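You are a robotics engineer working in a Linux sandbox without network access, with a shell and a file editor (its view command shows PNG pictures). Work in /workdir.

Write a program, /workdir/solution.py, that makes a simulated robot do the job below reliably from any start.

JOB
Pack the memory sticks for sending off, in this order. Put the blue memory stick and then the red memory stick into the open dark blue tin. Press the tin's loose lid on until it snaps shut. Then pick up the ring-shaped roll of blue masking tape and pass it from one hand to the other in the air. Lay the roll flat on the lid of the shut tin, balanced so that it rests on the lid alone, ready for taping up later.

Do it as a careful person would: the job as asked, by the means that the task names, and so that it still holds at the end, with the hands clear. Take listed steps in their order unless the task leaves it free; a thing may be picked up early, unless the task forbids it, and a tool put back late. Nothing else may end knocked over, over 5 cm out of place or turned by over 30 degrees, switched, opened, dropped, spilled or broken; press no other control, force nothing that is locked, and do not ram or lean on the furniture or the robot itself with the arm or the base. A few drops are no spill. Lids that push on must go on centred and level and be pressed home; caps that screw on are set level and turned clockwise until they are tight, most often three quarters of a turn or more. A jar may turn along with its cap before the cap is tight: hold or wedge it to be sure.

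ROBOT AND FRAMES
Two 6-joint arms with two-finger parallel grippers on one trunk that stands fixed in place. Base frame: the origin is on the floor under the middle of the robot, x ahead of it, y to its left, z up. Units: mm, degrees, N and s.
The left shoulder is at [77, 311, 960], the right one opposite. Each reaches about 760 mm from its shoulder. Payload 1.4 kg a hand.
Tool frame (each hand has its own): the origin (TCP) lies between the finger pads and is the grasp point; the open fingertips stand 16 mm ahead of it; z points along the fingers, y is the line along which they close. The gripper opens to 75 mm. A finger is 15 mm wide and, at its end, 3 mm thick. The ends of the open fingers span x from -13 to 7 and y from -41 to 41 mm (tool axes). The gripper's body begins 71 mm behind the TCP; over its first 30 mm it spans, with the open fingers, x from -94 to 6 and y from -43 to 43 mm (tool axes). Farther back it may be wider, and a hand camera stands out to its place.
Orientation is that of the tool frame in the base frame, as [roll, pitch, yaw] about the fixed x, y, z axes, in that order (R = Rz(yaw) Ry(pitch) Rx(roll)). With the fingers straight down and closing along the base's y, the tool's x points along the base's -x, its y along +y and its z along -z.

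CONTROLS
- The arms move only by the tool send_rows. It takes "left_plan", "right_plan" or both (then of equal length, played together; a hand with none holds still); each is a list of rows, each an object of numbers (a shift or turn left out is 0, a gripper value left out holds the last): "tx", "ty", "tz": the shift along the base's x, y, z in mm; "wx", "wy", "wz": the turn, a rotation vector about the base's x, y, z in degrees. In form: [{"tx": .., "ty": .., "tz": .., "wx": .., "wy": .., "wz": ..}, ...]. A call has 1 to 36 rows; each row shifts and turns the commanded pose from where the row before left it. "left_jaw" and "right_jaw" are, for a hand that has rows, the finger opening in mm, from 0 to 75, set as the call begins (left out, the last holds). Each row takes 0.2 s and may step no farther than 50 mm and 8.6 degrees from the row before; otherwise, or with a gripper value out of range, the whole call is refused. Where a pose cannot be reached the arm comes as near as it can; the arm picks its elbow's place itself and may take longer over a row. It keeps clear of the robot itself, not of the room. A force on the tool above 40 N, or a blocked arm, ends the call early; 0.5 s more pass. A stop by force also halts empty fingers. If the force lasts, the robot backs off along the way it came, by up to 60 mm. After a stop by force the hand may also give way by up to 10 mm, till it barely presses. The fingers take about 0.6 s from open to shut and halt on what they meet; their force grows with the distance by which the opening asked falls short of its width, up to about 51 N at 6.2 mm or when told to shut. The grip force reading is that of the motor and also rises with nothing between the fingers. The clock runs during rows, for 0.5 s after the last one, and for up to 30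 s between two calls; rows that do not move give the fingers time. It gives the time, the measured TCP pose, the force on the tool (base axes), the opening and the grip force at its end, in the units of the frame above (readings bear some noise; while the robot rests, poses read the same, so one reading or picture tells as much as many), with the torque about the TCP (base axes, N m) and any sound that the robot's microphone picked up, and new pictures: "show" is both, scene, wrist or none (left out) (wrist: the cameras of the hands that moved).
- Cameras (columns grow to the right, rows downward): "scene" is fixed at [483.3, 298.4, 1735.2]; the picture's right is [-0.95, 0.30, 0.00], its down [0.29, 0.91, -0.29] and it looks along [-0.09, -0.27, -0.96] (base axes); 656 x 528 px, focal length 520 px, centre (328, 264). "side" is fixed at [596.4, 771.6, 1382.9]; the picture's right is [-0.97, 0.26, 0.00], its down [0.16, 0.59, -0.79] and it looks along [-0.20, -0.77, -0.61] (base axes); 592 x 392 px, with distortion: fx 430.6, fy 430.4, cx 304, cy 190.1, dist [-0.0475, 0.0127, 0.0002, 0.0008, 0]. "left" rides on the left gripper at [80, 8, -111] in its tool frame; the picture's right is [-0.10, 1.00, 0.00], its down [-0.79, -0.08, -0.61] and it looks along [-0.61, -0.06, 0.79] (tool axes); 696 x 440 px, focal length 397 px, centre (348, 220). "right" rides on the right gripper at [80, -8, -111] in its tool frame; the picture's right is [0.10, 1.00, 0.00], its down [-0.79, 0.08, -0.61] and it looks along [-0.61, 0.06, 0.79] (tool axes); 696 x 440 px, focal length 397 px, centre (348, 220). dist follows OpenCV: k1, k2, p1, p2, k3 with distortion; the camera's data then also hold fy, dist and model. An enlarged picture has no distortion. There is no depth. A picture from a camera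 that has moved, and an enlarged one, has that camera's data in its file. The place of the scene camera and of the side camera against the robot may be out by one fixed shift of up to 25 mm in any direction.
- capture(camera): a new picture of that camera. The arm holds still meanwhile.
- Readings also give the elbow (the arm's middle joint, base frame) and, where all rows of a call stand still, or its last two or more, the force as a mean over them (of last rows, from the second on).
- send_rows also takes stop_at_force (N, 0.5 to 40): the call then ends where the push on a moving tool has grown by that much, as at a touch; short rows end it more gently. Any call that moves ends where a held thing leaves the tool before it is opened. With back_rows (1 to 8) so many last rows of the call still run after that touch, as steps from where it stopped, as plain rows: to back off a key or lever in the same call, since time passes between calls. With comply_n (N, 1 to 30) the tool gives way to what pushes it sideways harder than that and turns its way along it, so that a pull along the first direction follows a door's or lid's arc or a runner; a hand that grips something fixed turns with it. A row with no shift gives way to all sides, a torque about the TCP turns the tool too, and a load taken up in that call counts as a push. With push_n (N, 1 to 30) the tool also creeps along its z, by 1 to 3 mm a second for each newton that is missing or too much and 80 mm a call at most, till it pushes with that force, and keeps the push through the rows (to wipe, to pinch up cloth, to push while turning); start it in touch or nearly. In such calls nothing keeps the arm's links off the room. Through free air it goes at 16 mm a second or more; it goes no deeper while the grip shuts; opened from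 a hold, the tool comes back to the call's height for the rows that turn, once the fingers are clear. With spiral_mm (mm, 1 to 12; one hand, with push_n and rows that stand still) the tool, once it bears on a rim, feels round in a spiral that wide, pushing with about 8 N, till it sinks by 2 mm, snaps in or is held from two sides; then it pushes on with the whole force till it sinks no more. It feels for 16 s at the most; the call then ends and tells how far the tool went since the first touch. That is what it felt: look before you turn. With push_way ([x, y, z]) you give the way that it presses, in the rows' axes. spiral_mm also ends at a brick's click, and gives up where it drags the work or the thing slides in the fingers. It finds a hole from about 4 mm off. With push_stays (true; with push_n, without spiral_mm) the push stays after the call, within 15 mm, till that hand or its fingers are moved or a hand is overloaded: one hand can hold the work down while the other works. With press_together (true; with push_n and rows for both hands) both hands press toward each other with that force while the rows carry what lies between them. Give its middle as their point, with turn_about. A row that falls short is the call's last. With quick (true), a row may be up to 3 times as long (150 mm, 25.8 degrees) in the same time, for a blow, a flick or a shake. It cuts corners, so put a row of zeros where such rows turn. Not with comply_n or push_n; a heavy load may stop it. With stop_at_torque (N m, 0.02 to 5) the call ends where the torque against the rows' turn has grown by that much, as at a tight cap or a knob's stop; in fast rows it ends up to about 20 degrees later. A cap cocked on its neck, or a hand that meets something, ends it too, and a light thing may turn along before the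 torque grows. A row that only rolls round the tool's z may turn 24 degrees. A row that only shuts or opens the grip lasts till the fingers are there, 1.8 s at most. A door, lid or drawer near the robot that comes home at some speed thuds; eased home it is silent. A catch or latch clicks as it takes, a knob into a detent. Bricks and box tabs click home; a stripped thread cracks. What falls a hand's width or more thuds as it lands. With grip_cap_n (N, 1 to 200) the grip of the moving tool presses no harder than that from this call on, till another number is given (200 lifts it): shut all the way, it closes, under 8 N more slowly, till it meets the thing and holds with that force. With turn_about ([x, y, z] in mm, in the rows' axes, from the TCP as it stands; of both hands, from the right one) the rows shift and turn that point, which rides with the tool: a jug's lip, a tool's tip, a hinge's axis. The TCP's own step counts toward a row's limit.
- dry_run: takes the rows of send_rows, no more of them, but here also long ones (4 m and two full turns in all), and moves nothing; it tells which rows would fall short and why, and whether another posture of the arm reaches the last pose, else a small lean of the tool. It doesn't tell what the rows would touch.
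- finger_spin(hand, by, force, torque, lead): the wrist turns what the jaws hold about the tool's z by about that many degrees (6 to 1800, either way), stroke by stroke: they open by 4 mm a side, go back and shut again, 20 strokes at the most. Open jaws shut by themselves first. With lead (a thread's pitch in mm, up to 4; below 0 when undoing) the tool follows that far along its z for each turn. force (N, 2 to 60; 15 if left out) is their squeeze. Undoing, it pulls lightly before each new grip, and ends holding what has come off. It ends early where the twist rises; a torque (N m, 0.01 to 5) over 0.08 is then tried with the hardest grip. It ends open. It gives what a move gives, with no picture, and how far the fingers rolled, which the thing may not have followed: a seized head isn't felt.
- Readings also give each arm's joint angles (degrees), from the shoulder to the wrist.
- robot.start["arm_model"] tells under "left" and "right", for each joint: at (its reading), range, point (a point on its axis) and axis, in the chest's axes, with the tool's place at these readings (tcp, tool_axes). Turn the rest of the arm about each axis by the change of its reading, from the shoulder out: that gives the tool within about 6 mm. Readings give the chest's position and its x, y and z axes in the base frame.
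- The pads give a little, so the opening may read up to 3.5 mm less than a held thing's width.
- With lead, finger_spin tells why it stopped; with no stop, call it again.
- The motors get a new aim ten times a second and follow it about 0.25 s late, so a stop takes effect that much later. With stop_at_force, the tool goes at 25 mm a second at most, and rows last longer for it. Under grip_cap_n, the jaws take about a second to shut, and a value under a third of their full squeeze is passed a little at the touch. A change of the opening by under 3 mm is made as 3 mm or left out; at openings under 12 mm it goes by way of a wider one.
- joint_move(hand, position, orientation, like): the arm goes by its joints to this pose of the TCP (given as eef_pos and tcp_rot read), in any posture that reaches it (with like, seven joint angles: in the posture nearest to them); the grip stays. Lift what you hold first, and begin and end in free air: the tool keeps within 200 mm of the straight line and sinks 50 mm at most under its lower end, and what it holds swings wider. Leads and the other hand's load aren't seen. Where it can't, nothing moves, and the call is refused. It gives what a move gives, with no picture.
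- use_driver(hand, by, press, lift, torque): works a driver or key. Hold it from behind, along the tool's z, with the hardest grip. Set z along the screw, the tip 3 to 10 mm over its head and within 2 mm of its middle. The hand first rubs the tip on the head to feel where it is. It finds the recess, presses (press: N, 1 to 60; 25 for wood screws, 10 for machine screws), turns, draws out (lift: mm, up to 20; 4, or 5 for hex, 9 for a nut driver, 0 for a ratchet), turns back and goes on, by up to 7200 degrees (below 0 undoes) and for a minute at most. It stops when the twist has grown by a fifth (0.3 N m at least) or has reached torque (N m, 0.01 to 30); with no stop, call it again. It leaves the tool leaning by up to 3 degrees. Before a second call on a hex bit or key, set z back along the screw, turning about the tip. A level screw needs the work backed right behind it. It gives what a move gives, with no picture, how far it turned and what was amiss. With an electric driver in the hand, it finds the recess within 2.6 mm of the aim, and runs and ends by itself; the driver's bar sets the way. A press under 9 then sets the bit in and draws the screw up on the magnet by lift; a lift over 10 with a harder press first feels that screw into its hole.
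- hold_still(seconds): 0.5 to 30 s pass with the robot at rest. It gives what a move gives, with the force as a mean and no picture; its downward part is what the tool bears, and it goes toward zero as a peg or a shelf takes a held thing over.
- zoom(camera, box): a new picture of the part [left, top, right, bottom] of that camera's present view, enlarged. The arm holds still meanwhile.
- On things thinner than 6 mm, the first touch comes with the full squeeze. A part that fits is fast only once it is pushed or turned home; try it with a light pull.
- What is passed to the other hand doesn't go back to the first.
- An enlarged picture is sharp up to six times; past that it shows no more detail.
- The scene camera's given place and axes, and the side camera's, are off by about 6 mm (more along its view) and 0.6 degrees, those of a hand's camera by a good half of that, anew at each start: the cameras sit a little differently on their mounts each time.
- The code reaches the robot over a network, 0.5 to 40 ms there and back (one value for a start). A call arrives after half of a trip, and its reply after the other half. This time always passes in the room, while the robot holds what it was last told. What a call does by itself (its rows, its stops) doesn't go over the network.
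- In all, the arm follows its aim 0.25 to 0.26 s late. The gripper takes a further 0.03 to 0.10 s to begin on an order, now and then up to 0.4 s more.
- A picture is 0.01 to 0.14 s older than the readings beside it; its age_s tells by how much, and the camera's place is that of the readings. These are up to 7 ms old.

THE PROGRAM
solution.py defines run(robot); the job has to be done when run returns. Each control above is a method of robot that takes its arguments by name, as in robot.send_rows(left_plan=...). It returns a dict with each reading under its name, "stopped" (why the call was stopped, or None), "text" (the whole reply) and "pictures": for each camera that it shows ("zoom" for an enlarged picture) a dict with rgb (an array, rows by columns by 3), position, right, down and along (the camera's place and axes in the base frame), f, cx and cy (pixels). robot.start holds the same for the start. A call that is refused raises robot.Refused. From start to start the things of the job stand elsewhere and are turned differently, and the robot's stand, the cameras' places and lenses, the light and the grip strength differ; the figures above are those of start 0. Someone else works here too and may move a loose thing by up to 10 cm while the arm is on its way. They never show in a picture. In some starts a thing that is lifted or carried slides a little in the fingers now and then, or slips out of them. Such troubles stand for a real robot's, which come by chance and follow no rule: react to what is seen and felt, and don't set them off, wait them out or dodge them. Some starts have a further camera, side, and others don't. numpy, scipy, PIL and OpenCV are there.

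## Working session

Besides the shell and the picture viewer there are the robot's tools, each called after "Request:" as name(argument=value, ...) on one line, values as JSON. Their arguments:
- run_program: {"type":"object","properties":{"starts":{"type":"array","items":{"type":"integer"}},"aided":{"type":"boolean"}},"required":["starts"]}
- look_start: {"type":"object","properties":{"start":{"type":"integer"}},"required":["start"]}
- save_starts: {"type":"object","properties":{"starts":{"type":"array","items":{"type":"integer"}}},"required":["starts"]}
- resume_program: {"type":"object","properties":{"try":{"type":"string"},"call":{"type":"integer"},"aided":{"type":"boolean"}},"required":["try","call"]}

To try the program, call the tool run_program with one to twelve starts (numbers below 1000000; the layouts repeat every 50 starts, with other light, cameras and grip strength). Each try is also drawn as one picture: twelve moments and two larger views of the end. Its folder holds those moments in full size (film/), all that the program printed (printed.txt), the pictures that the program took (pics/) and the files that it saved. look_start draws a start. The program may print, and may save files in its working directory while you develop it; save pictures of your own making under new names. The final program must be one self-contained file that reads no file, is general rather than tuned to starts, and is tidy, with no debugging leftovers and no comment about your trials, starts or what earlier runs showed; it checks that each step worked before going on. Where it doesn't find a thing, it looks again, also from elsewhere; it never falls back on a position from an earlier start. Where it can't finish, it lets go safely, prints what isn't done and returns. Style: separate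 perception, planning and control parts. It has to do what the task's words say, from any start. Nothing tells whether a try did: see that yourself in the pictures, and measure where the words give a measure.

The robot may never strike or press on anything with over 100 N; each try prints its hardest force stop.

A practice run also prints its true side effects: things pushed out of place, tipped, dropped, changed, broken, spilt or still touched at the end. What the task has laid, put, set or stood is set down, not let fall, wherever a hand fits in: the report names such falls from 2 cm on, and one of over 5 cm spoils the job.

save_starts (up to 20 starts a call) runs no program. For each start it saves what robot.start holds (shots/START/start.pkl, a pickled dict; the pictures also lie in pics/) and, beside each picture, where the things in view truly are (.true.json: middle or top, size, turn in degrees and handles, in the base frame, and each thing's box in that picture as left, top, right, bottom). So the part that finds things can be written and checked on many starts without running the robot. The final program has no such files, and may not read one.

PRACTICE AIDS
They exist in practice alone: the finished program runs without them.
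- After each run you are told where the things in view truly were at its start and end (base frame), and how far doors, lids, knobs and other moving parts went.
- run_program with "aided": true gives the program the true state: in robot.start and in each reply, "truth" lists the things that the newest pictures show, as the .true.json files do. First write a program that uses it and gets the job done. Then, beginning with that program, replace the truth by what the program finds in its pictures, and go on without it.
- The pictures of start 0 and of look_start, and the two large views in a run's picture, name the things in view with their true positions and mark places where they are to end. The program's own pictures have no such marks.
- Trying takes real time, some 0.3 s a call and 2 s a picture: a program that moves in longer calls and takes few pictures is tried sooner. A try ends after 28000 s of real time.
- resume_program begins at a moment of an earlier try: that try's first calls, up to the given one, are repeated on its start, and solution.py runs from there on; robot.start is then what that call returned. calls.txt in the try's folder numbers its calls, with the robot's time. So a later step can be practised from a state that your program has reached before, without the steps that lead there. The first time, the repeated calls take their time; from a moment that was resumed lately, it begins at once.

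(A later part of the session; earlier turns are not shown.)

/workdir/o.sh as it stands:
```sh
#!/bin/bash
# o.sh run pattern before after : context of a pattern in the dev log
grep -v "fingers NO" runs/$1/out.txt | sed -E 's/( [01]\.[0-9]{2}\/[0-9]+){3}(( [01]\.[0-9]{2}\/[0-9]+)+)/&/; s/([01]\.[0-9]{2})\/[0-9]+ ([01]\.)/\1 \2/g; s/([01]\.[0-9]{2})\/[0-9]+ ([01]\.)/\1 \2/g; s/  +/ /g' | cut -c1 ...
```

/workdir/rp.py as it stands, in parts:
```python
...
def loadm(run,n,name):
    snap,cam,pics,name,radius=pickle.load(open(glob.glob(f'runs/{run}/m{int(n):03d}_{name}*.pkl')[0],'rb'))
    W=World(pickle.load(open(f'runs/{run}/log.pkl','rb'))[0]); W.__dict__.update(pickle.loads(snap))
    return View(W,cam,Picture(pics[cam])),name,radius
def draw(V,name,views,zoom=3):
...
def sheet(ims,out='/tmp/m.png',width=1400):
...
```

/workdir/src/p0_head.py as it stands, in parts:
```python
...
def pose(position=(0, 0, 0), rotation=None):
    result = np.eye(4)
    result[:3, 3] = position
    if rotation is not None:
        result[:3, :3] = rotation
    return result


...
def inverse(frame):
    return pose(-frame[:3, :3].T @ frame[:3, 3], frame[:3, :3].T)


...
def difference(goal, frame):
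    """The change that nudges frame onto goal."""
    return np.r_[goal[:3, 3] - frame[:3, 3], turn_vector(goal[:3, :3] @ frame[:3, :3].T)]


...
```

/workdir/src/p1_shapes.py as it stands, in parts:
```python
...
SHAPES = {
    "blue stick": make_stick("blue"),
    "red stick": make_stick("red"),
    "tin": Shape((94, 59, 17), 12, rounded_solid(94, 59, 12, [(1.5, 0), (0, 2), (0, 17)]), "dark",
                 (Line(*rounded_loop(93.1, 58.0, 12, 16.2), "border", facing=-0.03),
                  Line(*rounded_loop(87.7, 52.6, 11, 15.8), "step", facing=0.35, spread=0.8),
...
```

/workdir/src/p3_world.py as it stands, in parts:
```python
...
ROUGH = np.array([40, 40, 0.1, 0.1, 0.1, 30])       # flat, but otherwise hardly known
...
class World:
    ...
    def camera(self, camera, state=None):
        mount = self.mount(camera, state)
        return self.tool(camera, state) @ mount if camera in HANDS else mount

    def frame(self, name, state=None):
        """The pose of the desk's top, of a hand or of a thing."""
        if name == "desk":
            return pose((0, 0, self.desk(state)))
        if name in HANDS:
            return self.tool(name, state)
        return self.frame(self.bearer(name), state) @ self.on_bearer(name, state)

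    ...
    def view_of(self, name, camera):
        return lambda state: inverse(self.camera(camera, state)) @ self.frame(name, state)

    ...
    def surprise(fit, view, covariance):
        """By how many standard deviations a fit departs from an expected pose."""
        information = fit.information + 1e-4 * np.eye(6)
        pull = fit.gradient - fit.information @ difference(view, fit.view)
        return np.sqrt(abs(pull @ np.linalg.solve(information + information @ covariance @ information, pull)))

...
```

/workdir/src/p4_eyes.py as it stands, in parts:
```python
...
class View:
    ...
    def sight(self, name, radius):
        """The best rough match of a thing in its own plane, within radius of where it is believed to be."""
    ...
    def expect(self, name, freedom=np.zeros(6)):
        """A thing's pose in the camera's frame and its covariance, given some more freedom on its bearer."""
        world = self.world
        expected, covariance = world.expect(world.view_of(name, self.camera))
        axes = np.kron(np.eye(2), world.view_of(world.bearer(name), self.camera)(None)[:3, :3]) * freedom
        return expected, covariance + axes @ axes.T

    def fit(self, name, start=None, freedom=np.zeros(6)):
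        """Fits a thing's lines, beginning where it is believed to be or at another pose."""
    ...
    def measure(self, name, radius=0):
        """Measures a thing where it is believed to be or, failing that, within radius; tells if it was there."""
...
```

```bash
cd /workdir && for s in 68 75 79 100 153 165 168 124 173 113; do echo == $s; awk '/PLAN.* lid/{c++} /PLAN.* roll/{c=0} c>=1' runs/024_start$s/out.txt | grep -E "down|snap|Trouble|NO" | cut -c1-130 | head -14; done
```

```text
== 68
  down 91 True [-0.   0.6 -0.8  0.1 -0.2 -0.2] F [-6.6, -3.0, 2.4] 
  down 102 True [-2.  -1.5 -1.2 -0.5  0.3 -0.2] F [-3.8, -3.1, 2.4] [ 3. -2. 11.]
  down 110 True [-1.6 -0.1 -0.9 -0.3  0.2 -0. ] F [0.4, -0.7, 1.7] [ 3. -3. 11.]
  down 118 True [-1.4 -0.1 -0.7 -0.1 -0.  -0.2] F [-5.9, -5.9, 1.2] [ 3. -3. 11.]
  down 131 True [ 0.   1.5 -0.3  0.1 -0.3  0.1] F [-5.3, -6.3, 2.0] [ 2. -5. 11.]
  down 144 True [-0.6  0.1  0.3 -0.1 -0.  -0.1] F [-4.6, -5.4, 3.7] [ 0. -2. 11.]
   # 147 heard: snap
== 75
  down 81 True [ 0.8  2.  -0.4  0.  -0.3 -0.1] F [-7.8, -4.0, 3.1] 
  down 92 True [ 0.7  1.6 -0.1  0.4 -0.4 -0.2] F [-0.5, -0.8, 3.4] [-2. -4. 10.]
  down 103 True [-2.2 -0.1 -0.9 -0.3  0.5 -0. ] F [-3.0, -1.3, 3.2] [ 2. -2. 11.]
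  down 111 True [ 2.5  2.9  0.8  0.3 -0.5 -0.3] F [0.1, -1.1, 4.7] [-3. -5. 10.]
  down 119 True [-1.8 -0.2 -1.  -0.2  0.7  0. ] F [2.1, -0.5, 2.6] [ 2. -2. 12.]
  down 127 True [ 0.3  1.1  0.4  0.2  0.1 -0.2] F [-4.1, -3.4, 2.0] [-1. -3. 11.]
  down 140 True [ 0.1  0.8 -0.8  0.1  0.2  0.2] F [-5.7, -2.3, 1.4] [ 0.  0. 12.]
   # 143 heard: snap
== 79
     77 fingers NO
  down 84 True [ 0.4 -0.5  0.2 -0.2  0.4 -0.2] F [-5.1, -3.5, 2.7] 
  down 95 True [-1.3  0.7  0.   0.1 -0.1  0.1] F [-1.1, -1.6, 1.0] [ 1. -2. 11.]
   # 99 heard: snap
== 100
  down 74 True [ 2.1  0.7 -0.2  0.2 -0.3  0.1] F [-5.7, -3.4, 3.8] 
  down 85 True [ 0.9  0.7  2.8  0.1 -0.3  0.1] F [-7.1, -4.9, 1.3] [ 0. -4. 12.]
  down 98 True [-0.3  0.9 -0.9 -0.1 -0.  -0.1] F [-0.7, -1.2, 1.3] [ 2. -1. 15.]
  down 106 True [ 0.5  0.8  1.2  0.2 -0.2 -0.3] F [-6.1, -5.3, 1.2] [ 0.  0. 12.]
   # 109 heard: snap
== 153
     58 fingers NO
  down 65 True [ 3.3  2.4 -0.8  0.3 -1.  -0.3] F [-6.3, -3.7, 3.1] 
  down 76 True [-3.1 -1.4 -0.  -0.1  0.5 -0.1] F [-0.2, 0.1, 0.9] [ 5.  0. 13.]
    77 r lid@right NO sh0.4 0.00/0 0.00/0 0.00/0 0.27/6 0.00/0 0.00/0 0.00/0 0.00/0 0.57/16 0.00/0 0.41/12 0.00/0 0.00/0 0.48/13 0
Trouble: the lid has shifted in the fingers.
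  down 83 True [-0.4  0.5  1.9  0.3 -0.1  0.1] F [-4.7, -3.3, 1.1] [   9. -117.   -6.]
  down 93 True [ 3.9  2.1 -0.1  0.3 -1.  -0.3] F [-5.6, -1.8, 3.3] 
  down 104 True [ 0.6 -0.7  0.3 -0.2  0.1 -0. ] F [-3.4, -3.0, 2.2] [ 0.  0. 12.]
   # 108 heard: snap
== 165
  down 93 True [ 2.   0.4  0.8 -0.1 -0.4 -0. ] F [-7.5, -3.0, 2.3] 
  down 104 True [-0.4  0.6  3.   0.3 -0.2  0.3] F [-6.0, -4.4, 0.5] [-1. -3. 13.]
  down 117 True [-0.1 -0.1  3.4  0.3 -0.1 -0.1] F [-2.9, -2.5, 1.5] [-3. -6. 16.]
  down 130 True [ 1.8  0.8  4.4  0.1 -0.3  0.2] F [-4.5, -3.9, -0.3] [-5. -4. 15.]
    131 r lid@right NO sh0.2 0.00/0 0.00/0 0.00/0 0.00/0 0.00/0 0.00/0 0.00/0 0.00/0 0.00/0 0.00/0 0.00/0 0.00/0 0.00/0 0.18/4 0.0
Trouble: the lid has shifted in the fingers.
  down 137 True [-2.8 -1.7  0.9 -0.3  0.5 -0.2] F [-3.1, -2.2, 2.0] [  40. -144.    0.]
  down 147 True [ 3.1  1.5  0.   0.3 -0.6  0. ] F [-6.5, -2.5, 3.0] 
  down 158 True [ 0.3  1.8  4.   0.  -0.2  0.2] F [-5.8, -5.1, 1.6] [-4. -8. 14.]
  down 166 True [ 0.6  0.2  2.7  0.1 -0.2  0. ] F [-5.8, -4.5, 1.1] [-4. -5. 17.]
  down 179 True [-1.3 -1.3  2.5 -0.3  0.4  0.2] F [-4.7, -2.8, 1.1] [ 0. -1. 16.]
   # 183 heard: snap
== 168
  down 331 True [ 1.3  2.9 -0.9  0.3 -0.3  0.1] F [-4.1, -3.1, 3.6] 
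  down 342 True [ 1.3  0.1 -0.7 -0.2 -0.1 -0.1] F [-5.8, -6.4, 2.5] [ 0. -3. 11.]
  down 355 True [ 0.2  0.2 -0.9  0.  -0.1  0.2] F [-2.8, -1.9, 2.2] [ 2. -2. 11.]
  down 368 True [-1.4 -0.2 -2.3 -0.3  0.5 -0.1] F [0.3, -1.6, 2.8] [ 2. -1. 12.]
  down 376 True [ 0.1  0.4 -1.2 -0.2 -0.1 -0.3] F [-4.5, -6.2, 1.8] [ 1. -1. 11.]
   # 380 heard: snap
== 124
  down 66 True [ 1.7  1.4 -0.6  0.1 -0.4  0.1] F [-0.4, -1.1, 3.4] 
  down 77 True [-0.5 -0.5 -0.8 -0.3  0.3  0.2] F [-3.2, -2.7, 3.5] [ 0.  1. 12.]
   # 80 heard: snap
== 173
  down 82 True [ 1.6  0.3 -0.9  0.2 -0.5 -0.2] F [-0.2, -0.7, 4.2] 
  down 93 True [-0.7 -0.4 -0.9 -0.1  0.1 -0.1] F [-7.0, -5.1, 1.5] [ 0.  0. 12.]
   # 96 heard: snap
== 113
  down 71 True [ 1.6  1.5 -0.   0.1 -0.4  0. ] F [-5.6, -2.9, 3.8] 
  down 82 True [-1.9 -0.4  0.  -0.3  0.5 -0.3] F [-3.9, -2.2, 1.9] [ 2.  1. 12.]
  down 90 True [-1.   1.1  2.  -0.1  0.1  0.1] F [-4.0, -2.6, 0.6] [ 3. -3. 11.]
  down 103 True [-0.1  0.9  2.7 -0.1 -0.1  0.1] F [-0.8, 0.4, 0.6] [ 1. -4. 10.]
  down 116 True [0.4 0.4 2.1 0.1 0.1 0.1] F [-2.8, -2.4, 0.1] [ 3. -3. 11.]
    117 r lid@right NO sh0.2 0.00/0 0.00/0 0.00/0 0.00/0 0.00/0 0.00/0 0.00/0 0.00/0 0.00/0 0.00/0 0.44/15 0.00/0 0.00/0 0.83/19 0
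Trouble: the lid has shifted in the fingers.
  down 123 True [ 0.8  1.3  2.3  0.1 -0.3  0.2] F [-4.4, -1.1, 2.2] [ -32. -155.   -6.]
  down 133 True [ 1.7  1.   0.2  0.2 -0.4  0.1] F [-5.2, -1.7, 3.8] 
  down 144 True [-1.2  0.1 -0.2  0.1  0.4  0.1] F [-3.4, -3.2, 1.9] [ 0.  0. 12.]
  down 152 True [ 0.5  1.7  1.5  0.4 -0.3  0.1] F [-6.7, -3.9, 1.5] [ 2. -4. 11.]
  down 165 True [-0.3  0.6  1.2 -0.  -0.3 -0.3] F [-4.9, -3.9, 1.6] [ 1. -3. 11.]
  down 178 True [-1.8  0.4  0.5 -0.1  0.2  0. ] F [-3.1, -2.6, 0.5] [ 6. -3. 12.]
    179 r lid@right NO sh0.4 0.00/0 0.00/0 0.00/0 0.70/19 0.00/0 0.00/0 0.00/0 0.00/0 0.67/18 0.00/0 0.51/19 0.00/0 0.15/3 0.64/18
```

```bash
cd /workdir && cat rp.py; python3 rp.py 024_start162 65:tin 67:tin 75:tin 024_start75/89:tin
```

```text
# replay a measurement: rp.py run file [radius]
import pickle,sys,glob
for f in ('p0_head','p1_shapes','p2_find','p3_world','p4_eyes','p5_plan'): exec(open(f'src/{f}.py').read())
np.set_printoptions(precision=1,suppress=True,linewidth=170)
def loadm(run,n,name):
    snap,cam,pics,name,radius=pickle.load(open(glob.glob(f'runs/{run}/m{int(n):03d}_{name}*.pkl')[0],'rb'))
    W=World(pickle.load(open(f'runs/{run}/log.pkl','rb'))[0]); W.__dict__.update(pickle.loads(snap))
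    return View(W,cam,Picture(pics[cam])),name,radius
def draw(V,name,views,zoom=3):
    P=V.picture; hid=V.hidden(name); im=P.rgb.copy(); im[hid>0]*=0.6
    im=cv2.resize(im.astype(np.uint8),None,fx=zoom,fy=zoom,interpolation=cv2.INTER_CUBIC); allp=[]
    for view,col in views:
        for pts,across,kind,colour,sp in thing_lines(P,name,view):
            px=P.project(carry(view,pts)); allp.append(px)
            if not len(px): continue
            t,found=P.seek(px,across,2.5,kind,colour)
            for p,f in zip(px,found): cv2.circle(im,tuple((p*zoom).astype(int).tolist()),2 if f else 1,col if f else (255,0,255),-1)
    a=np.vstack(allp); lo=np.maximum(a.min(0)-25,0)*zoom; hi=(a.max(0)+25)*zoom
    return im[int(lo[1]):int(hi[1]),int(lo[0]):int(hi[0])]
def sheet(ims,out='/tmp/m.png',width=1400):
    rows=[[]]; 
    for im in ims:
        if sum(i.shape[1] for i in rows[-1])+im.shape[1]>width and rows[-1]: rows.append([])
        rows[-1].append(im)
    M=np.zeros((sum(max(i.shape[0] for i in r) for r in rows),max(sum(i.shape[1] for i in r) for r in rows),3),np.uint8); y=0
    for r in rows:
        x=0
        for i in r: M[y:y+i.shape[0],x:x+i.shape[1]]=i; x+=i.shape[1]
        y+=max(i.shape[0] for i in r)
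    cv2.imwrite(out,M[...,::-1])
if __name__=='__main__':
    ims=[]
    for a in sys.argv[2:]:
        run=sys.argv[1]
        if '/' in a: run,a=a.split('/')
        V,name,radius=loadm(run,*a.split(':')); W=V.world; va=W.view_of(name,V.camera); v0=va(None); f=V.fit(name)
        print(a,name,'plain',round(f.support,2),f.count,'surprise',round(W.surprise(f,*V.expect(name)),1),round(W.surprise(f,*V.expect(name,ROUGH)),1),difference(W.camera(V.camera)@f.view,W.frame(name)),'sd',np.sqrt(np.diag(W.expect(va)[1])))
        if radius:
            s=V.sight(name,radius); g=V.fit(name,s.frame,ROUGH); print('   sight',round(s.score,2),difference(s.frame,W.frame(name)),round(g.support,2),g.count,'surprise',round(W.surprise(g,*V.expect(name)),1),round(W.surprise(g,*V.expect(name,ROUGH)),1))
        ok=V.measure(name,radius); print('   ->',ok,W.on_bearer(name)[:3,3],round(yaw_of(W.on_bearer(name))),round(tilt_of(W.on_bearer(name)),1))
        ims.append(draw(V,name,[(va(None) if ok else f.view,(0,255,0))],2))
    sheet(ims)
65:tin tin plain 0.97 111 surprise 1.6 1.4 [0.1 1.9 1.4 0.7 0.5 0.1] sd [3.9 3.3 2.7 0.7 0.7 0.9]
   sight 0.82 [ 1.9  2.6  0.  -0.   0.  -0.7] 0.96 110 surprise 1.7 1.5
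   -> True [485.1  36.2   0. ] 105 0.1
67:tin tin plain 0.88 44 surprise 4.0 3.1 [-0.7 -5.3  5.9 -1.  -0.1 -0.4] sd [2.7 2.2 2.3 0.5 0.5 0.6]
   sight 0.37 [-2.3  8.7  0.  -0.   0.  -1.5] 0.9 44 surprise 4.2 3.3
   -> True [485.1  35.9   0. ] 105 0.1
75:tin tin plain 0.96 48 surprise 3.6 3.2 [-0.1 -3.9  5.3 -0.5 -0.4 -0.3] sd [3.  2.1 2.7 0.5 2.3 1.3]
   sight 0.39 [-0.6  6.1  0.  -0.   0.  -1.3] 0.96 49 surprise 3.2 3.0
   -> True [484.6  34.1   0. ] 105 0.1Traceback (most recent call last):
  File "/workdir/rp.py", line 36, in <module>
    V,name,radius=loadm(run,*a.split(':')); W=V.world; va=W.view_of(name,V.camera); v0=va(None); f=V.fit(name)
                  ~~~~~^^^^^^^^^^^^^^^^^^^
  File "/workdir/rp.py", line 6, in loadm
    snap,cam,pics,name,radius=pickle.load(open(glob.glob(f'runs/{run}/m{int(n):03d}_{name}*.pkl')[0],'rb'))
                                               ~~~~~~~~~~~~~~~~~~~~~~~~~~~~~~~~~~~~~~~~~~~~~~~~~~^^^
IndexError: list index out of range
```

```bash
cd /workdir && python3 rp.py 024_start162 65:tin 67:tin 75:tin 024_start68/98:tin | tail -3; grep -n "tin@desk" runs/024_start68/out.txt | tail -8 | cut -c1-200
```

```text
98:tin tin plain 1.0 44 surprise 1.9 0.6 [ 4.4  0.2  1.1  0.3 -0.3 -0.2] sd [2.6 2.3 2.3 0.5 0.6 0.6]
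   sight 0.38 [ 8.2 -0.6  0.   0.   0.   0.7] 1.0 44 surprise 2.0 0.6
   -> True [493.9  37.7   0. ] 162 0.0
67:    106 r tin@desk ok sh0.3 1.00/44 d1.8/0.2 [494.6  37.9 748.6] yaw 161.7 tilt 0.0  ERR [-4.4 -2.1 -0.9] -0
72:    114 r tin@desk ok sh0.3 1.00/44 d0.3/0.1 [494.6  37.9 748.6] yaw 161.6 tilt 0.0  ERR [-4.4 -2.1 -0.9] -0
82:    127 r tin@desk ok sh0.3 1.00/44 d0.6/0.0 [494.8  37.6 748.6] yaw 161.6 tilt 0.0  ERR [-4.2 -2.4 -0.9] -0
92:    140 r tin@desk ok sh0.3 1.00/44 d0.2/0.0 [494.9  37.7 748.6] yaw 161.7 tilt 0.0  ERR [-4.1 -2.3 -0.9] -0
118:    178 r shut tin@desk ok sh1.0 1.00/247 d4.7/0.1 [494.   36.5 747.5] yaw -18.1 tilt 0.0  ERR [-5.  -2.5 -3. ] -0
120:    181 r shut tin@desk NO sh0.1 0.29/4 0.24/5 0.24/4 0.27/4 0.29/4 0.21/5 0.06/3 d0.0/0.0 [494.   36.5 747.5] yaw -18.1 tilt 0.0  ERR [-5.  -2.6 -3. ] -0
122:    184 r shut tin@desk NO sh0.1 0.00/0 0.00/0 0.00/0 0.00/0 0.00/0 0.00/0 0.00/0 d0.0/0.0 [494.   36.4 747.5] yaw -18.1 tilt 0.0  ERR [-5.  -2.6 -3. ] -0
127:    190 l shut tin@desk ok sh0.3 0.92/82 d2.0/0.2 [493.4  36.2 747.5] yaw -18.2 tilt 0.0  ERR [-5.6 -2.8 -3. ] -0
```

View /tmp/m.png

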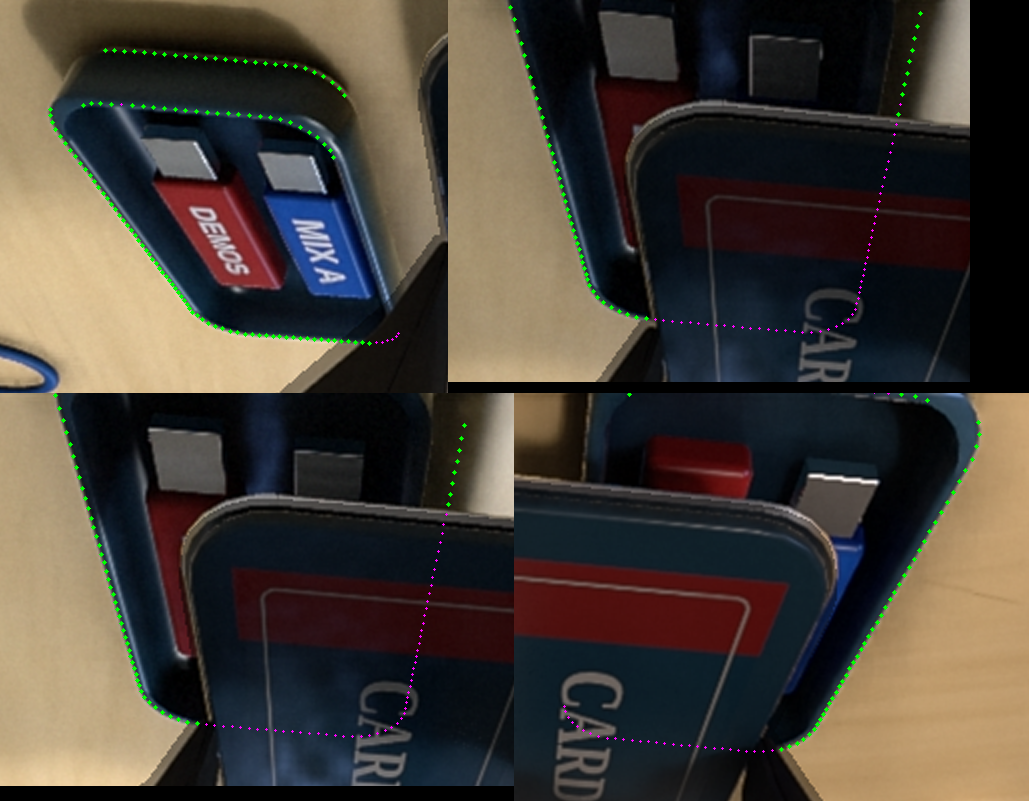

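```bash
cd /workdir && ./o.sh 024_start62 "Trouble" 40 0 | head -42; echo; ./o.sh 024_start168 Trouble 9 0 | head -30
```

```text
 find 4 scene roll [506.2 309.7 748.9] yaw 0.6 tilt 0.0 desk
 find 5 scene tin [ 440.8 -139. 749.2] yaw 0.1 tilt 0.0 desk
 find 9 scene lid NO None
 find 10 scene blue stick [430.8 137.8 749.1] yaw 90.3 tilt 0.0 desk
 find 11 scene red stick [ 442.1 -223.3 748.8] yaw 90.1 tilt 0.0 desk
 14 r tin@desk ok sh1.0 0.99/79 d15.8/3.3 [ 452.9 -132.9 745.4] yaw -0.0 tilt 0.0 ERR [ -30.1 -173.9 -4.1] 75
PLAN #14 t=16 left blue stick -> tin [ 0. -12. 4.] yaw 0.0 tilt 0.0 pitch 36 open 72 merit 25 
 17 l blue stick@desk ok sh1.0 1.00/76 d8.5/5.1 [448.6 145.4 746.4] yaw 89.5 tilt 0.0 ERR [-1.4 -2.6 -3.6] -0
 20 l blue stick@desk ok sh1.0 0.99/100 d1.3/0.6 [449.2 144.8 746.5] yaw 89.6 tilt 0.0 ERR [-0.8 -3.2 -3.5] -0
 23 l blue stick@desk ok sh1.0 0.99/102 d0.2/0.3 [449.3 144.5 746.7] yaw 89.6 tilt 0.0 ERR [-0.7 -3.5 -3.3] -0
 down 24 True [ 1.8 -1.4 -1.1 -0.1 -0.2 0.2] F [-5.6, 3.2, 6.7] 
 jaw 25 left 0 -> 55.3 grip 16.6 F [-3.0, 1.1, 3.7]
 27 l blue stick@left ok sh0.9 0.94 0.94 0.45 0.42 0.36 0.42 0.94 0.94 0.94 0.94 0.70 0.42 0.94 0.57 0.94 0.10 0.94 0.42 0.94 0.44 0.94 0.44/48 d0.6/0.8 [ 7.2 0. 15.7] ya
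 29 l blue stick@left ok sh0.9 1.00/97 d0.1/0.4 [ 7.2 0. 15.9] yaw 89.6 tilt 37.2 ERR [ 1.6 -5.3 0.7] 0
 29 l tin@desk NO sh1.0 0.54 0.56 0.54 0.54 0.53 0.58 0.54/95 d0.0/0.0 [ 456.3 -133.4 746.7] yaw -0.6 tilt 0.0 ERR [ -26.7 -174.4 -2.8] 74
Trouble: the tin is not where it was.
 31 l blue stick@left ok sh0.9 1.00/97 d0.0/0.1 [ 7.2 0. 15.8] yaw 89.5 tilt 37.2 ERR [ 3.2 -3.8 1.3] 1
 34 l blue stick@left ok sh0.9 0.99/95 d0.0/0.1 [ 7.2 0.1 15.8] yaw 89.5 tilt 37.3 ERR [-0.2 -3.3 -3.3] 0
 down 35 True [-1.8 -0.5 -0.6 -0.2 0.2 0.1] F [-2.8, 2.6, 3.7] 
 jaw 36 left 63 -> 63.1 grip 0.1 F [-1.1, 2.0, 3.3]
 find 41 scene tin [ 456.3 -133.3 746.7] yaw -0.6 tilt 0.0 desk
 find 45 scene lid [ 456.5 -133.5 764.5] yaw -0.6 tilt 0.0 tin
PLAN #46 t=65 right lid -> desk [436.5 -53.5 0. ] yaw -0.6 tilt 0.0 pitch 17 open 75.0 merit 28 
 48 r lid@tin ok sh1.0 1.00 1.00 1.00/172 d10.7/0.1 [ 0.1 0.8 18. ] yaw -0.0 tilt 0.0 ERR [-2.8 -2.8 14.2] -0
 51 r lid@tin ok sh1.0 1.00/172 d6.2/0.2 [ 0.1 0.8 18. ] yaw -0.0 tilt 0.0 ERR [-3. -3.1 12.1] -0
 down 52 True [ 0.9 1. -0.1 -0.1 -0.1 0.1] F [-5.0, -3.4, 2.6] 
 jaw 53 right 0 -> 59.8 grip 35.5 F [-1.6, -1.7, 2.4]
 55 r lid@right ok sh0.8 1.00/172 d2.6/0.6 [ 2.5 -0.1 17.2] yaw -179.9 tilt 16.9 ERR [-2.8 -2.9 11.9] -0
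 58 r lid@right ok sh0.8 1.00/172 d0.0/0.0 [ 2.5 -0.1 17.3] yaw -179.9 tilt 16.9 ERR [-2.6 -2.1 10.8] -0
 down 59 None [ -2.6 -0.2 -16.7 -0.4 0.9 -0.2] F [-5.5, -4.9, 9.7] [-41. -92. -6.]
Trouble: the right hand met something on its way down.
 61 r lid@right ok sh0.8 1.00 1.00 1.00/172 d0.1/0.8 [ 2.5 -0.1 17.4] yaw -179.9 tilt 17.7 ERR [-1.5 -2.6 12. ] -0
 64 r lid@right ok sh0.8 1.00/172 d0.0/0.0 [ 2.6 -0.1 17.3] yaw -179.9 tilt 17.7 ERR [-1.9 -2.3 11.1] -0
 down 65 None [ -5. -1.5 -16.2 -0.6 0.9 -0.1] F [-4.3, -5.1, 9.1] [-38. -91. -6.]
 jaw 67 right 75.0 -> 75.0 grip 0.1 F [-0.8, -0.1, 9.6]
Trouble: the right hand met something on its way down.
PLAN #69 t=136 left blue stick -> tin [ 0. 12. 4.] yaw 0.0 tilt 0.0 pitch 36 open 72 merit 24 
 71 l blue stick@desk ok sh1.0 1.00/77 d0.9/0.9 [450.6 146. 743.7] yaw 89.5 tilt 0.0 ERR [-0.4 -4. -6.3] -1
 74 l blue stick@desk ok sh1.0 0.99/101 d1.6/0.4 [450.5 145.9 744.1] yaw 89.8 tilt 0.0 ERR [-0.5 -4.1 -5.9] -0
 down 75 True [ 2.6 -1.3 -0.8 -0.2 -0.5 0.2] F [-7.1, 5.1, 8.0] 
 jaw 76 left 0 -> 55.1 grip 16.4 F [-2.2, 2.7, 4.0]
 78 l blue stick@left ok sh0.9 0.94 0.94 0.45 0.51 0.35 0.56 0.94 0.93 0.94 0.93 0.47 0.42 0.93 0.53 0.93 0.12 0.93 0.43 0.94 0.44 0.94 0.45/49 d1.0/0.6 [ 6.5 0. 16.3] ya

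PLAN #50 t=74 right red stick -> tin [ 0. 12. 4.] yaw 0.0 tilt 0.0 pitch 30 open 72 merit 26 
 53 r red stick@desk ok sh1.0 1.00/71 d8.9/0.7 [ 554.1 -214.5 748.9] yaw 90.2 tilt 0.0 ERR [-5.9 -2.5 -1.1] 0
 56 r red stick@desk ok sh1.0 1.00/92 d4.3/1.1 [ 556.9 -213.7 748.2] yaw 90.5 tilt 0.0 ERR [-3.1 -1.7 -1.8] 0
 59 r red stick@desk ok sh1.0 1.00/96 d0.8/0.4 [ 557.8 -213.6 748.3] yaw 90.6 tilt 0.0 ERR [-2.2 -1.6 -1.7] 1
 down 60 True [ 1.5 -0.3 -0.9 0.1 -0.1 0.2] F [-5.5, -2.3, 3.9] 
 jaw 61 right 0 -> 55.1 grip 19.6 F [-3.2, -1.5, 2.2]
 63 r red stick@right ok sh0.9 1.00/89 d1.2/1.1 [ 5.4 -0.1 17.3] yaw 89.7 tilt 31.7 ERR [-1.2 -1.5 -1.4] 1
 65 r red stick@right ok sh0.9 1.00/89 d0.4/0.3 [ 5.2 -0.1 17.7] yaw 89.8 tilt 31.3 ERR [-1. -1.4 0.3] 0
 65 r tin@desk NO sh0.8 0.51 0.41 0.48 0.42 0.53 0.37 0.44/58 d0.0/0.0 [513.5 56.5 748.3] yaw 162.3 tilt 0.0 ERR [-7.5 -2.5 -1.2] 0
Trouble: the tin is not where it was.
--
 find 85 scene blue stick [519.6 72. 752.3] yaw -17.3 tilt 0.0 tin
PLAN #86 t=122 right red stick -> tin [ 0. 12. 4.] yaw 0.0 tilt 0.0 pitch 30 open 72 merit 26 
 88 r red stick@desk ok sh1.0 1.00/73 d0.7/0.3 [ 555.2 -214.5 748.4] yaw 90.4 tilt 0.0 ERR [-1.8 -1.5 -1.6] 0
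 91 r red stick@desk ok sh1.0 1.00/96 d0.5/0.3 [ 555.5 -214.4 748.5] yaw 90.3 tilt 0.0 ERR [-1.5 -1.4 -1.5] 0
 down 92 True [ 0.4 0.3 -1.3 -0.2 -0.1 -0. ] F [-5.9, -1.1, 3.7] 
 jaw 93 right 0 -> 55.1 grip 15.7 F [-2.7, -1.4, 2.5]
 95 r red stick@right ok sh0.9 1.00/92 d1.3/1.0 [ 8. -0.1 17.1] yaw 89.8 tilt 32.0 ERR [-0.9 -1.3 -0.3] 0
 97 r red stick@right ok sh0.9 1.00/92 d0.2/0.5 [ 8. -0.1 17.3] yaw 89.8 tilt 31.6 ERR [-0.2 -1.6 0.9] 1
 97 r tin@desk NO sh0.8 0.50 0.43 0.50 0.46 0.51 0.44 0.53/69 d0.0/0.0 [515.2 56.7 748.5] yaw 162.5 tilt 0.0 ERR [-5.8 -2.3 -1. ] 1
Trouble: the tin is not where it was.
--
 find 117 scene blue stick [519.6 71.8 752.5] yaw -17.2 tilt 0.0 tin
PLAN #118 t=165 right red stick -> tin [ 0. 12. 4.] yaw 0.0 tilt 0.0 pitch 30 open 72 merit 26 
 120 r red stick@desk ok sh1.0 1.00/72 d1.2/0.5 [ 557.5 -214.9 748.5] yaw 90.4 tilt 0.0 ERR [-1.5 -0.9 -1.5] 0
 123 r red stick@desk ok sh1.0 1.00/96 d1.0/0.4 [ 557.8 -214.9 748.7] yaw 90.2 tilt 0.0 ERR [-1.2 -0.9 -1.3] 0
 down 124 True [ 1.2 0.4 -0.9 0.2 0.1 0.1] F [-5.0, -1.4, 3.1] 
 jaw 125 right 0 -> 55.1 grip 16.9 F [-4.0, -1.4, 2.2]
 127 r red stick@right ok sh0.9 1.00/88 d1.0/0.7 [ 4.2 -0.1 17.8] yaw 89.8 tilt 30.9 ERR [ 0.1 -1.4 -0.8] 1
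 129 r red stick@right ok sh0.9 1.00/88 d0.3/0.6 [ 4.1 -0. 18.1] yaw 89.8 tilt 30.3 ERR [-0.5 -0.3 0.8] 1
```

```bash
cd /workdir && cat > t40.py <<'EOF'
# show picture + maps of a measurement: t40.py run N:name map...
import sys
from rp import *
V,name,radius=loadm(sys.argv[1],*sys.argv[2].split(':')); P=V.picture
ims=[P.rgb]+[np.dstack([P.maps[m]*255]*3) for m in sys.argv[3:]]
print(P.wood)
ims=[cv2.resize(np.clip(i,0,255).astype(np.uint8),None,fx=.7,fy=.7,interpolation=cv2.INTER_AREA) for i in ims]
f=V.fit(name); ims.append(draw(V,name,[(f.view,(0,255,0))],1))
sheet(ims,width=1000)
EOF
python3 t40.py 024_start168 65:tin wood dark
```

```text
[221.2 188.6 141. ]
```

View /tmp/m.png

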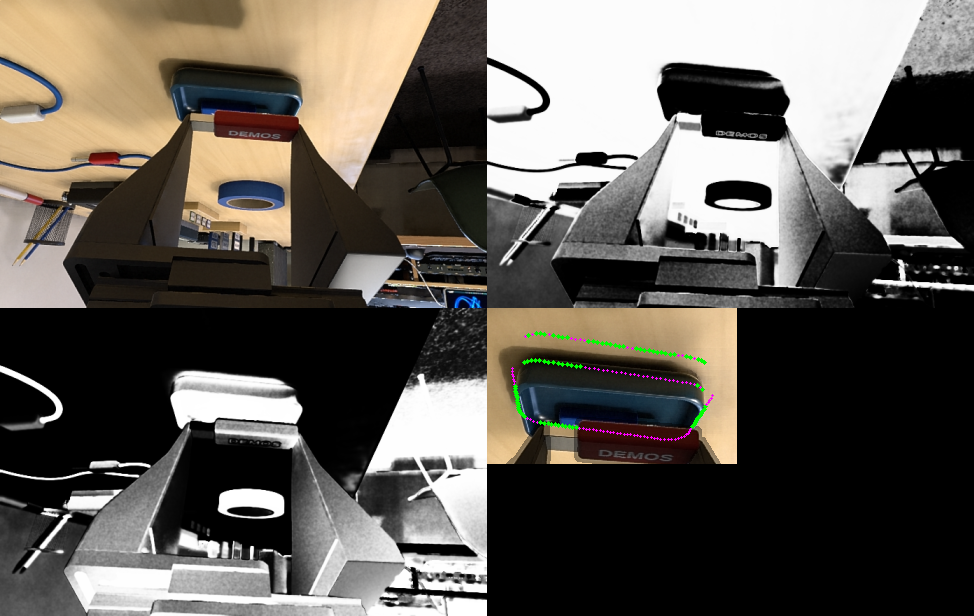

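```bash
cd /workdir && cat > t41.py <<'EOF'
import sys
from rp import *
V,name,radius=loadm(sys.argv[1],*sys.argv[2].split(':')); P=V.picture; W=V.world
v0=W.view_of(name,V.camera)(None); s=V.sight(name,radius); print('sight',s.score,difference(s.frame,W.frame(name)))
ims=[draw(V,name,[(v0,(0,255,0))],2),draw(V,name,[(inverse(W.camera(V.camera))@s.frame,(0,255,0))],2)]
best=None
for x in range(-18,19,6):
  row=[]
  for y in range(-24,25,6):
    f=V.fit(name,W.frame(name)@pose((x,y,0)),ROUGH); row.append('%.2f'%f.support)
    if best is None or f.support>best.support: best=f
  print(x,*row)
print(difference(W.camera(V.camera)@best.view,W.frame(name)),W.surprise(best,*V.expect(name)),np.sqrt(np.diag(V.expect(name)[1])))
ims.append(draw(V,name,[(best.view,(0,255,0))],2)); sheet(ims,width=1100)
EOF
python3 t41.py 024_start168 65:tin; ./o.sh 024_start168 Trouble 40 0 | head -34 | grep -E "tin|PLAN"
```

```text
sight 0.5814456939697266 [  1.4  -8.8   0.    0.    0.  -20.8]
-18 0.43 0.34 0.85 0.54 0.35 0.39 0.41 0.47 0.37
-12 0.64 0.62 0.55 0.92 0.34 0.45 0.60 0.59 0.55
-6 0.54 0.59 0.91 0.91 0.91 0.44 0.55 0.51 0.55
0 0.53 0.46 0.92 0.91 0.44 0.51 0.56 0.47 0.52
6 0.69 0.51 0.92 0.86 0.19 0.42 0.50 0.48 0.55
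12 0.50 0.41 0.26 0.62 0.18 0.30 0.47 0.41 0.35
18 0.37 0.28 0.20 0.52 0.33 0.11 0.42 0.41 0.38
[ 5.2  1.9  0.9 -0.3  0.3 -0.3] 2.4260194443280714 [3.9 3.1 3.1 0.8 1.  0.9]
 find 5 scene tin [548.2 65.5 749.6] yaw 162.2 tilt 0.0 desk
 13 l tin@desk ok sh1.0 0.34 0.45 0.80 1.00/120 d27.0/3.9 [553.8 54.2 750.9] yaw 162.2 tilt 0.0 ERR [-8.2 -2.8 1.4] 0
PLAN #13 t=18 left tin -> desk [513.8 54.2 0. ] yaw 162.2 tilt 0.0 pitch 24 open 75.0 merit 28 
 15 l tin@desk ok sh1.0 1.00/118 d0.4/0.2 [553.2 54.4 750.7] yaw 162.2 tilt 0.0 ERR [-8.8 -2.6 1.2] 0
 18 l tin@desk ok sh1.0 0.99/155 d1.1/0.2 [553.6 54.4 750.5] yaw 162.2 tilt 0.0 ERR [-8.4 -2.6 1. ] 0
 22 l tin@left ok sh0.9 0.92 0.92 0.92 0.92 0.92 0.92 0.89 0.92 0.92 0.32 0.47 0.29 0.92 0.43 0.92 0.40 0.92 0.57 0.92 0.24 0.94 0.44/27 d0.6/0.1 [ 6.5 0.1 19.1] yaw -0.2
 25 l tin@left ok sh0.9 0.98/117 d0.0/0.0 [ 6.5 0.1 19.1] yaw -0.2 tilt 24.4 ERR [-8. -4.3 0.6] 0
PLAN #28 t=39 left blue stick -> tin [ 0. -12. 4.] yaw 180.0 tilt 0.0 pitch 17 open 72 merit 26 
 42 l tin@desk ok sh0.7 0.85 0.85 0.85 0.85 0.62 0.85 0.85/121 d2.6/0.8 [513. 55.6 749.5] yaw 161.9 tilt 0.0 ERR [-8. -3.4 -0. ] -0
 45 l tin@desk ok sh0.7 0.97/144 d0.4/0.4 [513.1 55.7 749.4] yaw 161.8 tilt 0.0 ERR [-7.9 -3.3 -0.1] -0
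 50 l tin@desk ok sh1.0 1.00/115 d2.3/0.6 [512.6 55.8 749.2] yaw 161.9 tilt 0.0 ERR [-8.4 -3.2 -0.3] -0
 50 l blue stick@tin ok sh1.0 0.74 0.68 0.70 0.70 0.67 0.30 0.14/9 d2.4/0.8 [ -0.5 -15.1 4. ] yaw 179.7 tilt 0.0 ERR [-7.2 -3.9 -0.8] -0
PLAN #50 t=74 right red stick -> tin [ 0. 12. 4.] yaw 0.0 tilt 0.0 pitch 30 open 72 merit 26 
```

View /tmp/m.png

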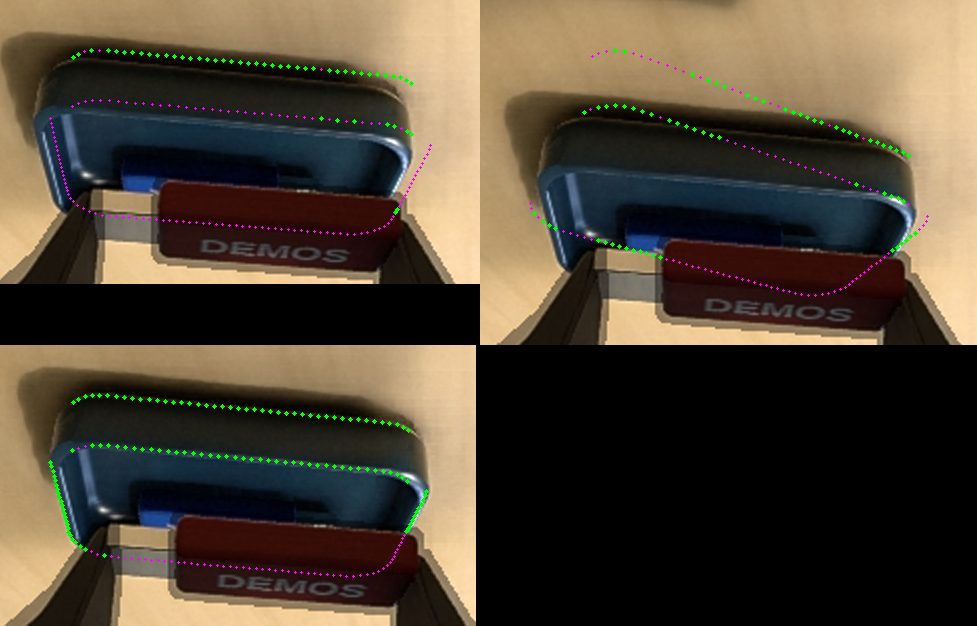

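```bash
cd /workdir && ./o.sh 024_start79 Trouble 9 3; echo; ./o.sh 024_start165 "Trouble: the red" 6 2; echo; ./o.sh 024_start173 Trouble 9 2
```

```text
 down 37 True [ 1.2 1.8 -1. 0. -0.3 0.1] F [-3.4, -3.7, 5.0] 
 jaw 38 right 0 -> 55.1 grip 16.7 F [-4.7, -1.7, 3.2]
 40 r red stick@right ok sh0.9 1.00/92 d0.2/1.2 [ 5.6 -0. 16.8] yaw 89.6 tilt 18.0 ERR [-9. -0.8 0.5] -0
 42 r red stick@right ok sh0.9 1.00 0.66 1.00/93 d0.3/0.8 [ 5.7 0.1 16.5] yaw 89.2 tilt 17.7 ERR [-7.3 1.9 -0.5] 1
 42 r tin@desk ok sh0.7 0.96/136 d2.2/0.7 [390. -65.1 749.4] yaw 3.1 tilt 0.0 ERR [-8. -0.1 -0.1] -1
 42 r blue stick@tin NO sh0.2 0.25 0.15 0.46 0.38 0.00 0.57 0.00/0 d0.0/0.0 [-0.9 14.3 4. ] yaw 0.5 tilt 0.0 ERR [-7.7 0.2 -0.6] -0
 45 r red stick@right ok sh0.9 1.00/91 d0.1/0.6 [ 5.8 0.1 16.5] yaw 89.2 tilt 18.2 ERR [-9. 0.4 -1.5] 0
 45 r tin@desk ok sh0.7 0.96/144 d1.2/0.2 [389.8 -65.4 749.5] yaw 3.1 tilt 0.0 ERR [-8.2 -0.4 -0. ] -1
 down 46 None [ 1.2 3. -10.4 0.2 0.1 0.5] F [-3.4, -3.8, 9.8] 
Trouble: the right hand met something on its way down.
 48 r red stick@right ok sh0.9 0.98/89 d0.1/0.1 [ 5.8 0.1 16.4] yaw 89.2 tilt 18.4 ERR [-7.7 0. -0.8] 1
 51 r red stick@right ok sh0.9 0.99/90 d0.1/0.2 [ 5.8 0.1 16.5] yaw 89.3 tilt 18.5 ERR [-10.3 -1.5 -2.1] 0
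 down 52 True [ 0.6 0.1 1.1 0.2 -0.3 -0.2] F [-4.3, -2.0, 2.7] 

 33 l tin@desk ok sh1.0 0.98/151 d2.7/0.4 [474. 3. 749.9] yaw 87.4 tilt 0.0 ERR [3. 0. 0.4] -1
 33 l blue stick@tin ok sh0.8 0.93 0.93 0.93 0.93 0.93 0.93 0.94/58 d0.7/0.2 [ 0.2 10.8 4. ] yaw 0.3 tilt 0.0 ERR [ 4.1 -0.3 -0.2] -0
PLAN #33 t=45 right red stick -> tin [ 0. -12. 4.] yaw 0.0 tilt 0.0 pitch 30 open 72 merit 27 
 36 r red stick@desk ok sh1.0 1.00/74 d5.9/0.8 [ 512.2 -261.9 749.7] yaw 89.9 tilt 0.0 ERR [ 2.2 0.1 -0.3] -0
 39 r red stick@desk NO sh1.0 0.00 0.00 0.00 0.00 0.00 0.00 0.00/0 d0.0/0.0 [ 512.5 -261.9 749.7] yaw 89.9 tilt 0.0 ERR [91.5 -5.9 -0.3] 9
 down 39 False [ 6.2 2.7 -18.6 -0.2 -0.5 0.1] F [-0.4, -0.2, 1.5] 
Trouble: the red stick is not under the hand.
PLAN #41 t=65 right red stick -> tin [ 0. -12. 4.] yaw 0.0 tilt 0.0 pitch 30 open 72 merit 27 
 43 r red stick@desk NO sh1.0 0.00 0.00 0.43 0.39 0.47 0.44 0.50/41 d0.0/0.0 [ 512.5 -261.9 749.7] yaw 89.9 tilt 0.0 ERR [91.5 -5.9 -0.3] 9
Trouble: the red stick is not where it was.
 find 51 scene lid NO None
 find 54 scene red stick [ 423.7 -255.7 749.7] yaw 80.7 tilt 0.0 desk

 33 r red stick@desk ok sh1.0 1.00/74 d4.2/3.4 [ 505.5 -208.5 750.2] yaw 89.8 tilt 0.0 ERR [-4.5 3.5 0.2] -0
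 36 r red stick@desk ok sh1.0 1.00/97 d2.3/0.8 [ 507. -208.6 749.2] yaw 89.9 tilt 0.0 ERR [-3. 3.4 -0.8] -0
 39 r red stick@desk ok sh1.0 1.00/99 d0.6/0.5 [ 507.6 -208.6 749.1] yaw 90.0 tilt 0.0 ERR [-2.4 3.4 -0.9] 0
 down 40 True [ 1.3 0. -0.9 0.1 -0. -0.1] F [-6.8, -2.9, 3.7] 
 jaw 41 right 0 -> 55.0 grip 16.1 F [-3.2, -2.0, 2.0]
 43 r red stick@right ok sh0.9 1.00/98 d0.1/1.6 [ 7. -0. 16.7] yaw 89.7 tilt 19.1 ERR [-1.4 2.6 -1.3] 0
 45 r red stick@right ok sh0.9 0.81 0.82 0.93 0.71 0.76 0.94 0.92 0.92 0.59 0.26 0.47 0.19 0.90 0.48 0.91 0.10 0.89 0.28 0.92 0.17 0.91 0.20/22 d5.2/4.5 [ 9.7 0.5 12.4] y
 45 r tin@desk ok sh0.6 0.96/132 d3.3/0.7 [458.6 24.3 749.1] yaw -2.1 tilt 0.0 ERR [-6.4 1.3 -0.4] -0
 45 r blue stick@tin NO sh0.2 0.27 0.17 0.35 0.27 0.24 0.31 0.41/15 d0.0/0.0 [-3.9 12.8 4. ] yaw 0.2 tilt 0.0 ERR [-5.8 1.3 -0.9] 0
Trouble: the red stick cannot be put in its place as it is held.
 47 r red stick@right ok sh0.8 0.73 0.86 0.85 0.66 0.84 0.84 0.85 0.85 0.85 0.70 0.51 0.28 0.96/94 d5.7/6.6 [ 6.9 0. 17.2] yaw 90.4 tilt 17.1 ERR [-4.6 1.8 -0.5] -0
 50 r red stick@right ok sh0.9 1.00/98 d0.2/1.1 [ 6.9 0. 17. ] yaw 90.2 tilt 18.1 ERR [-3.3 1.1 -2.2] 0
```

```bash
cd /workdir && cat > t42.py <<'EOF'
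# believed fit vs chosen fit and colour map
import sys
from rp import *
ims=[]
for a in sys.argv[2:]:
    run=sys.argv[1]
    if '/' in a: run,a=a.split('/')
    V,name,radius=loadm(run,*a.split(':')); P=V.picture; W=V.world; f=V.fit(name)
    ims.append(draw(V,name,[(f.view,(0,255,0))],3)); V.measure(name,radius); ims.append(draw(V,name,[(W.view_of(name,V.camera)(None),(0,255,0))],3))
    rgb=P.rgb; P.rgb=np.dstack([P.maps[SHAPES[name].colour]*255,P.maps['wood']*128,P.maps['wood']*0]); ims.append(draw(V,name,[(f.view,(0,255,0))],3))
sheet(ims,width=1400)
EOF
python3 t42.py 024_start173 45:red 47:red
```

```text
(no output)
```

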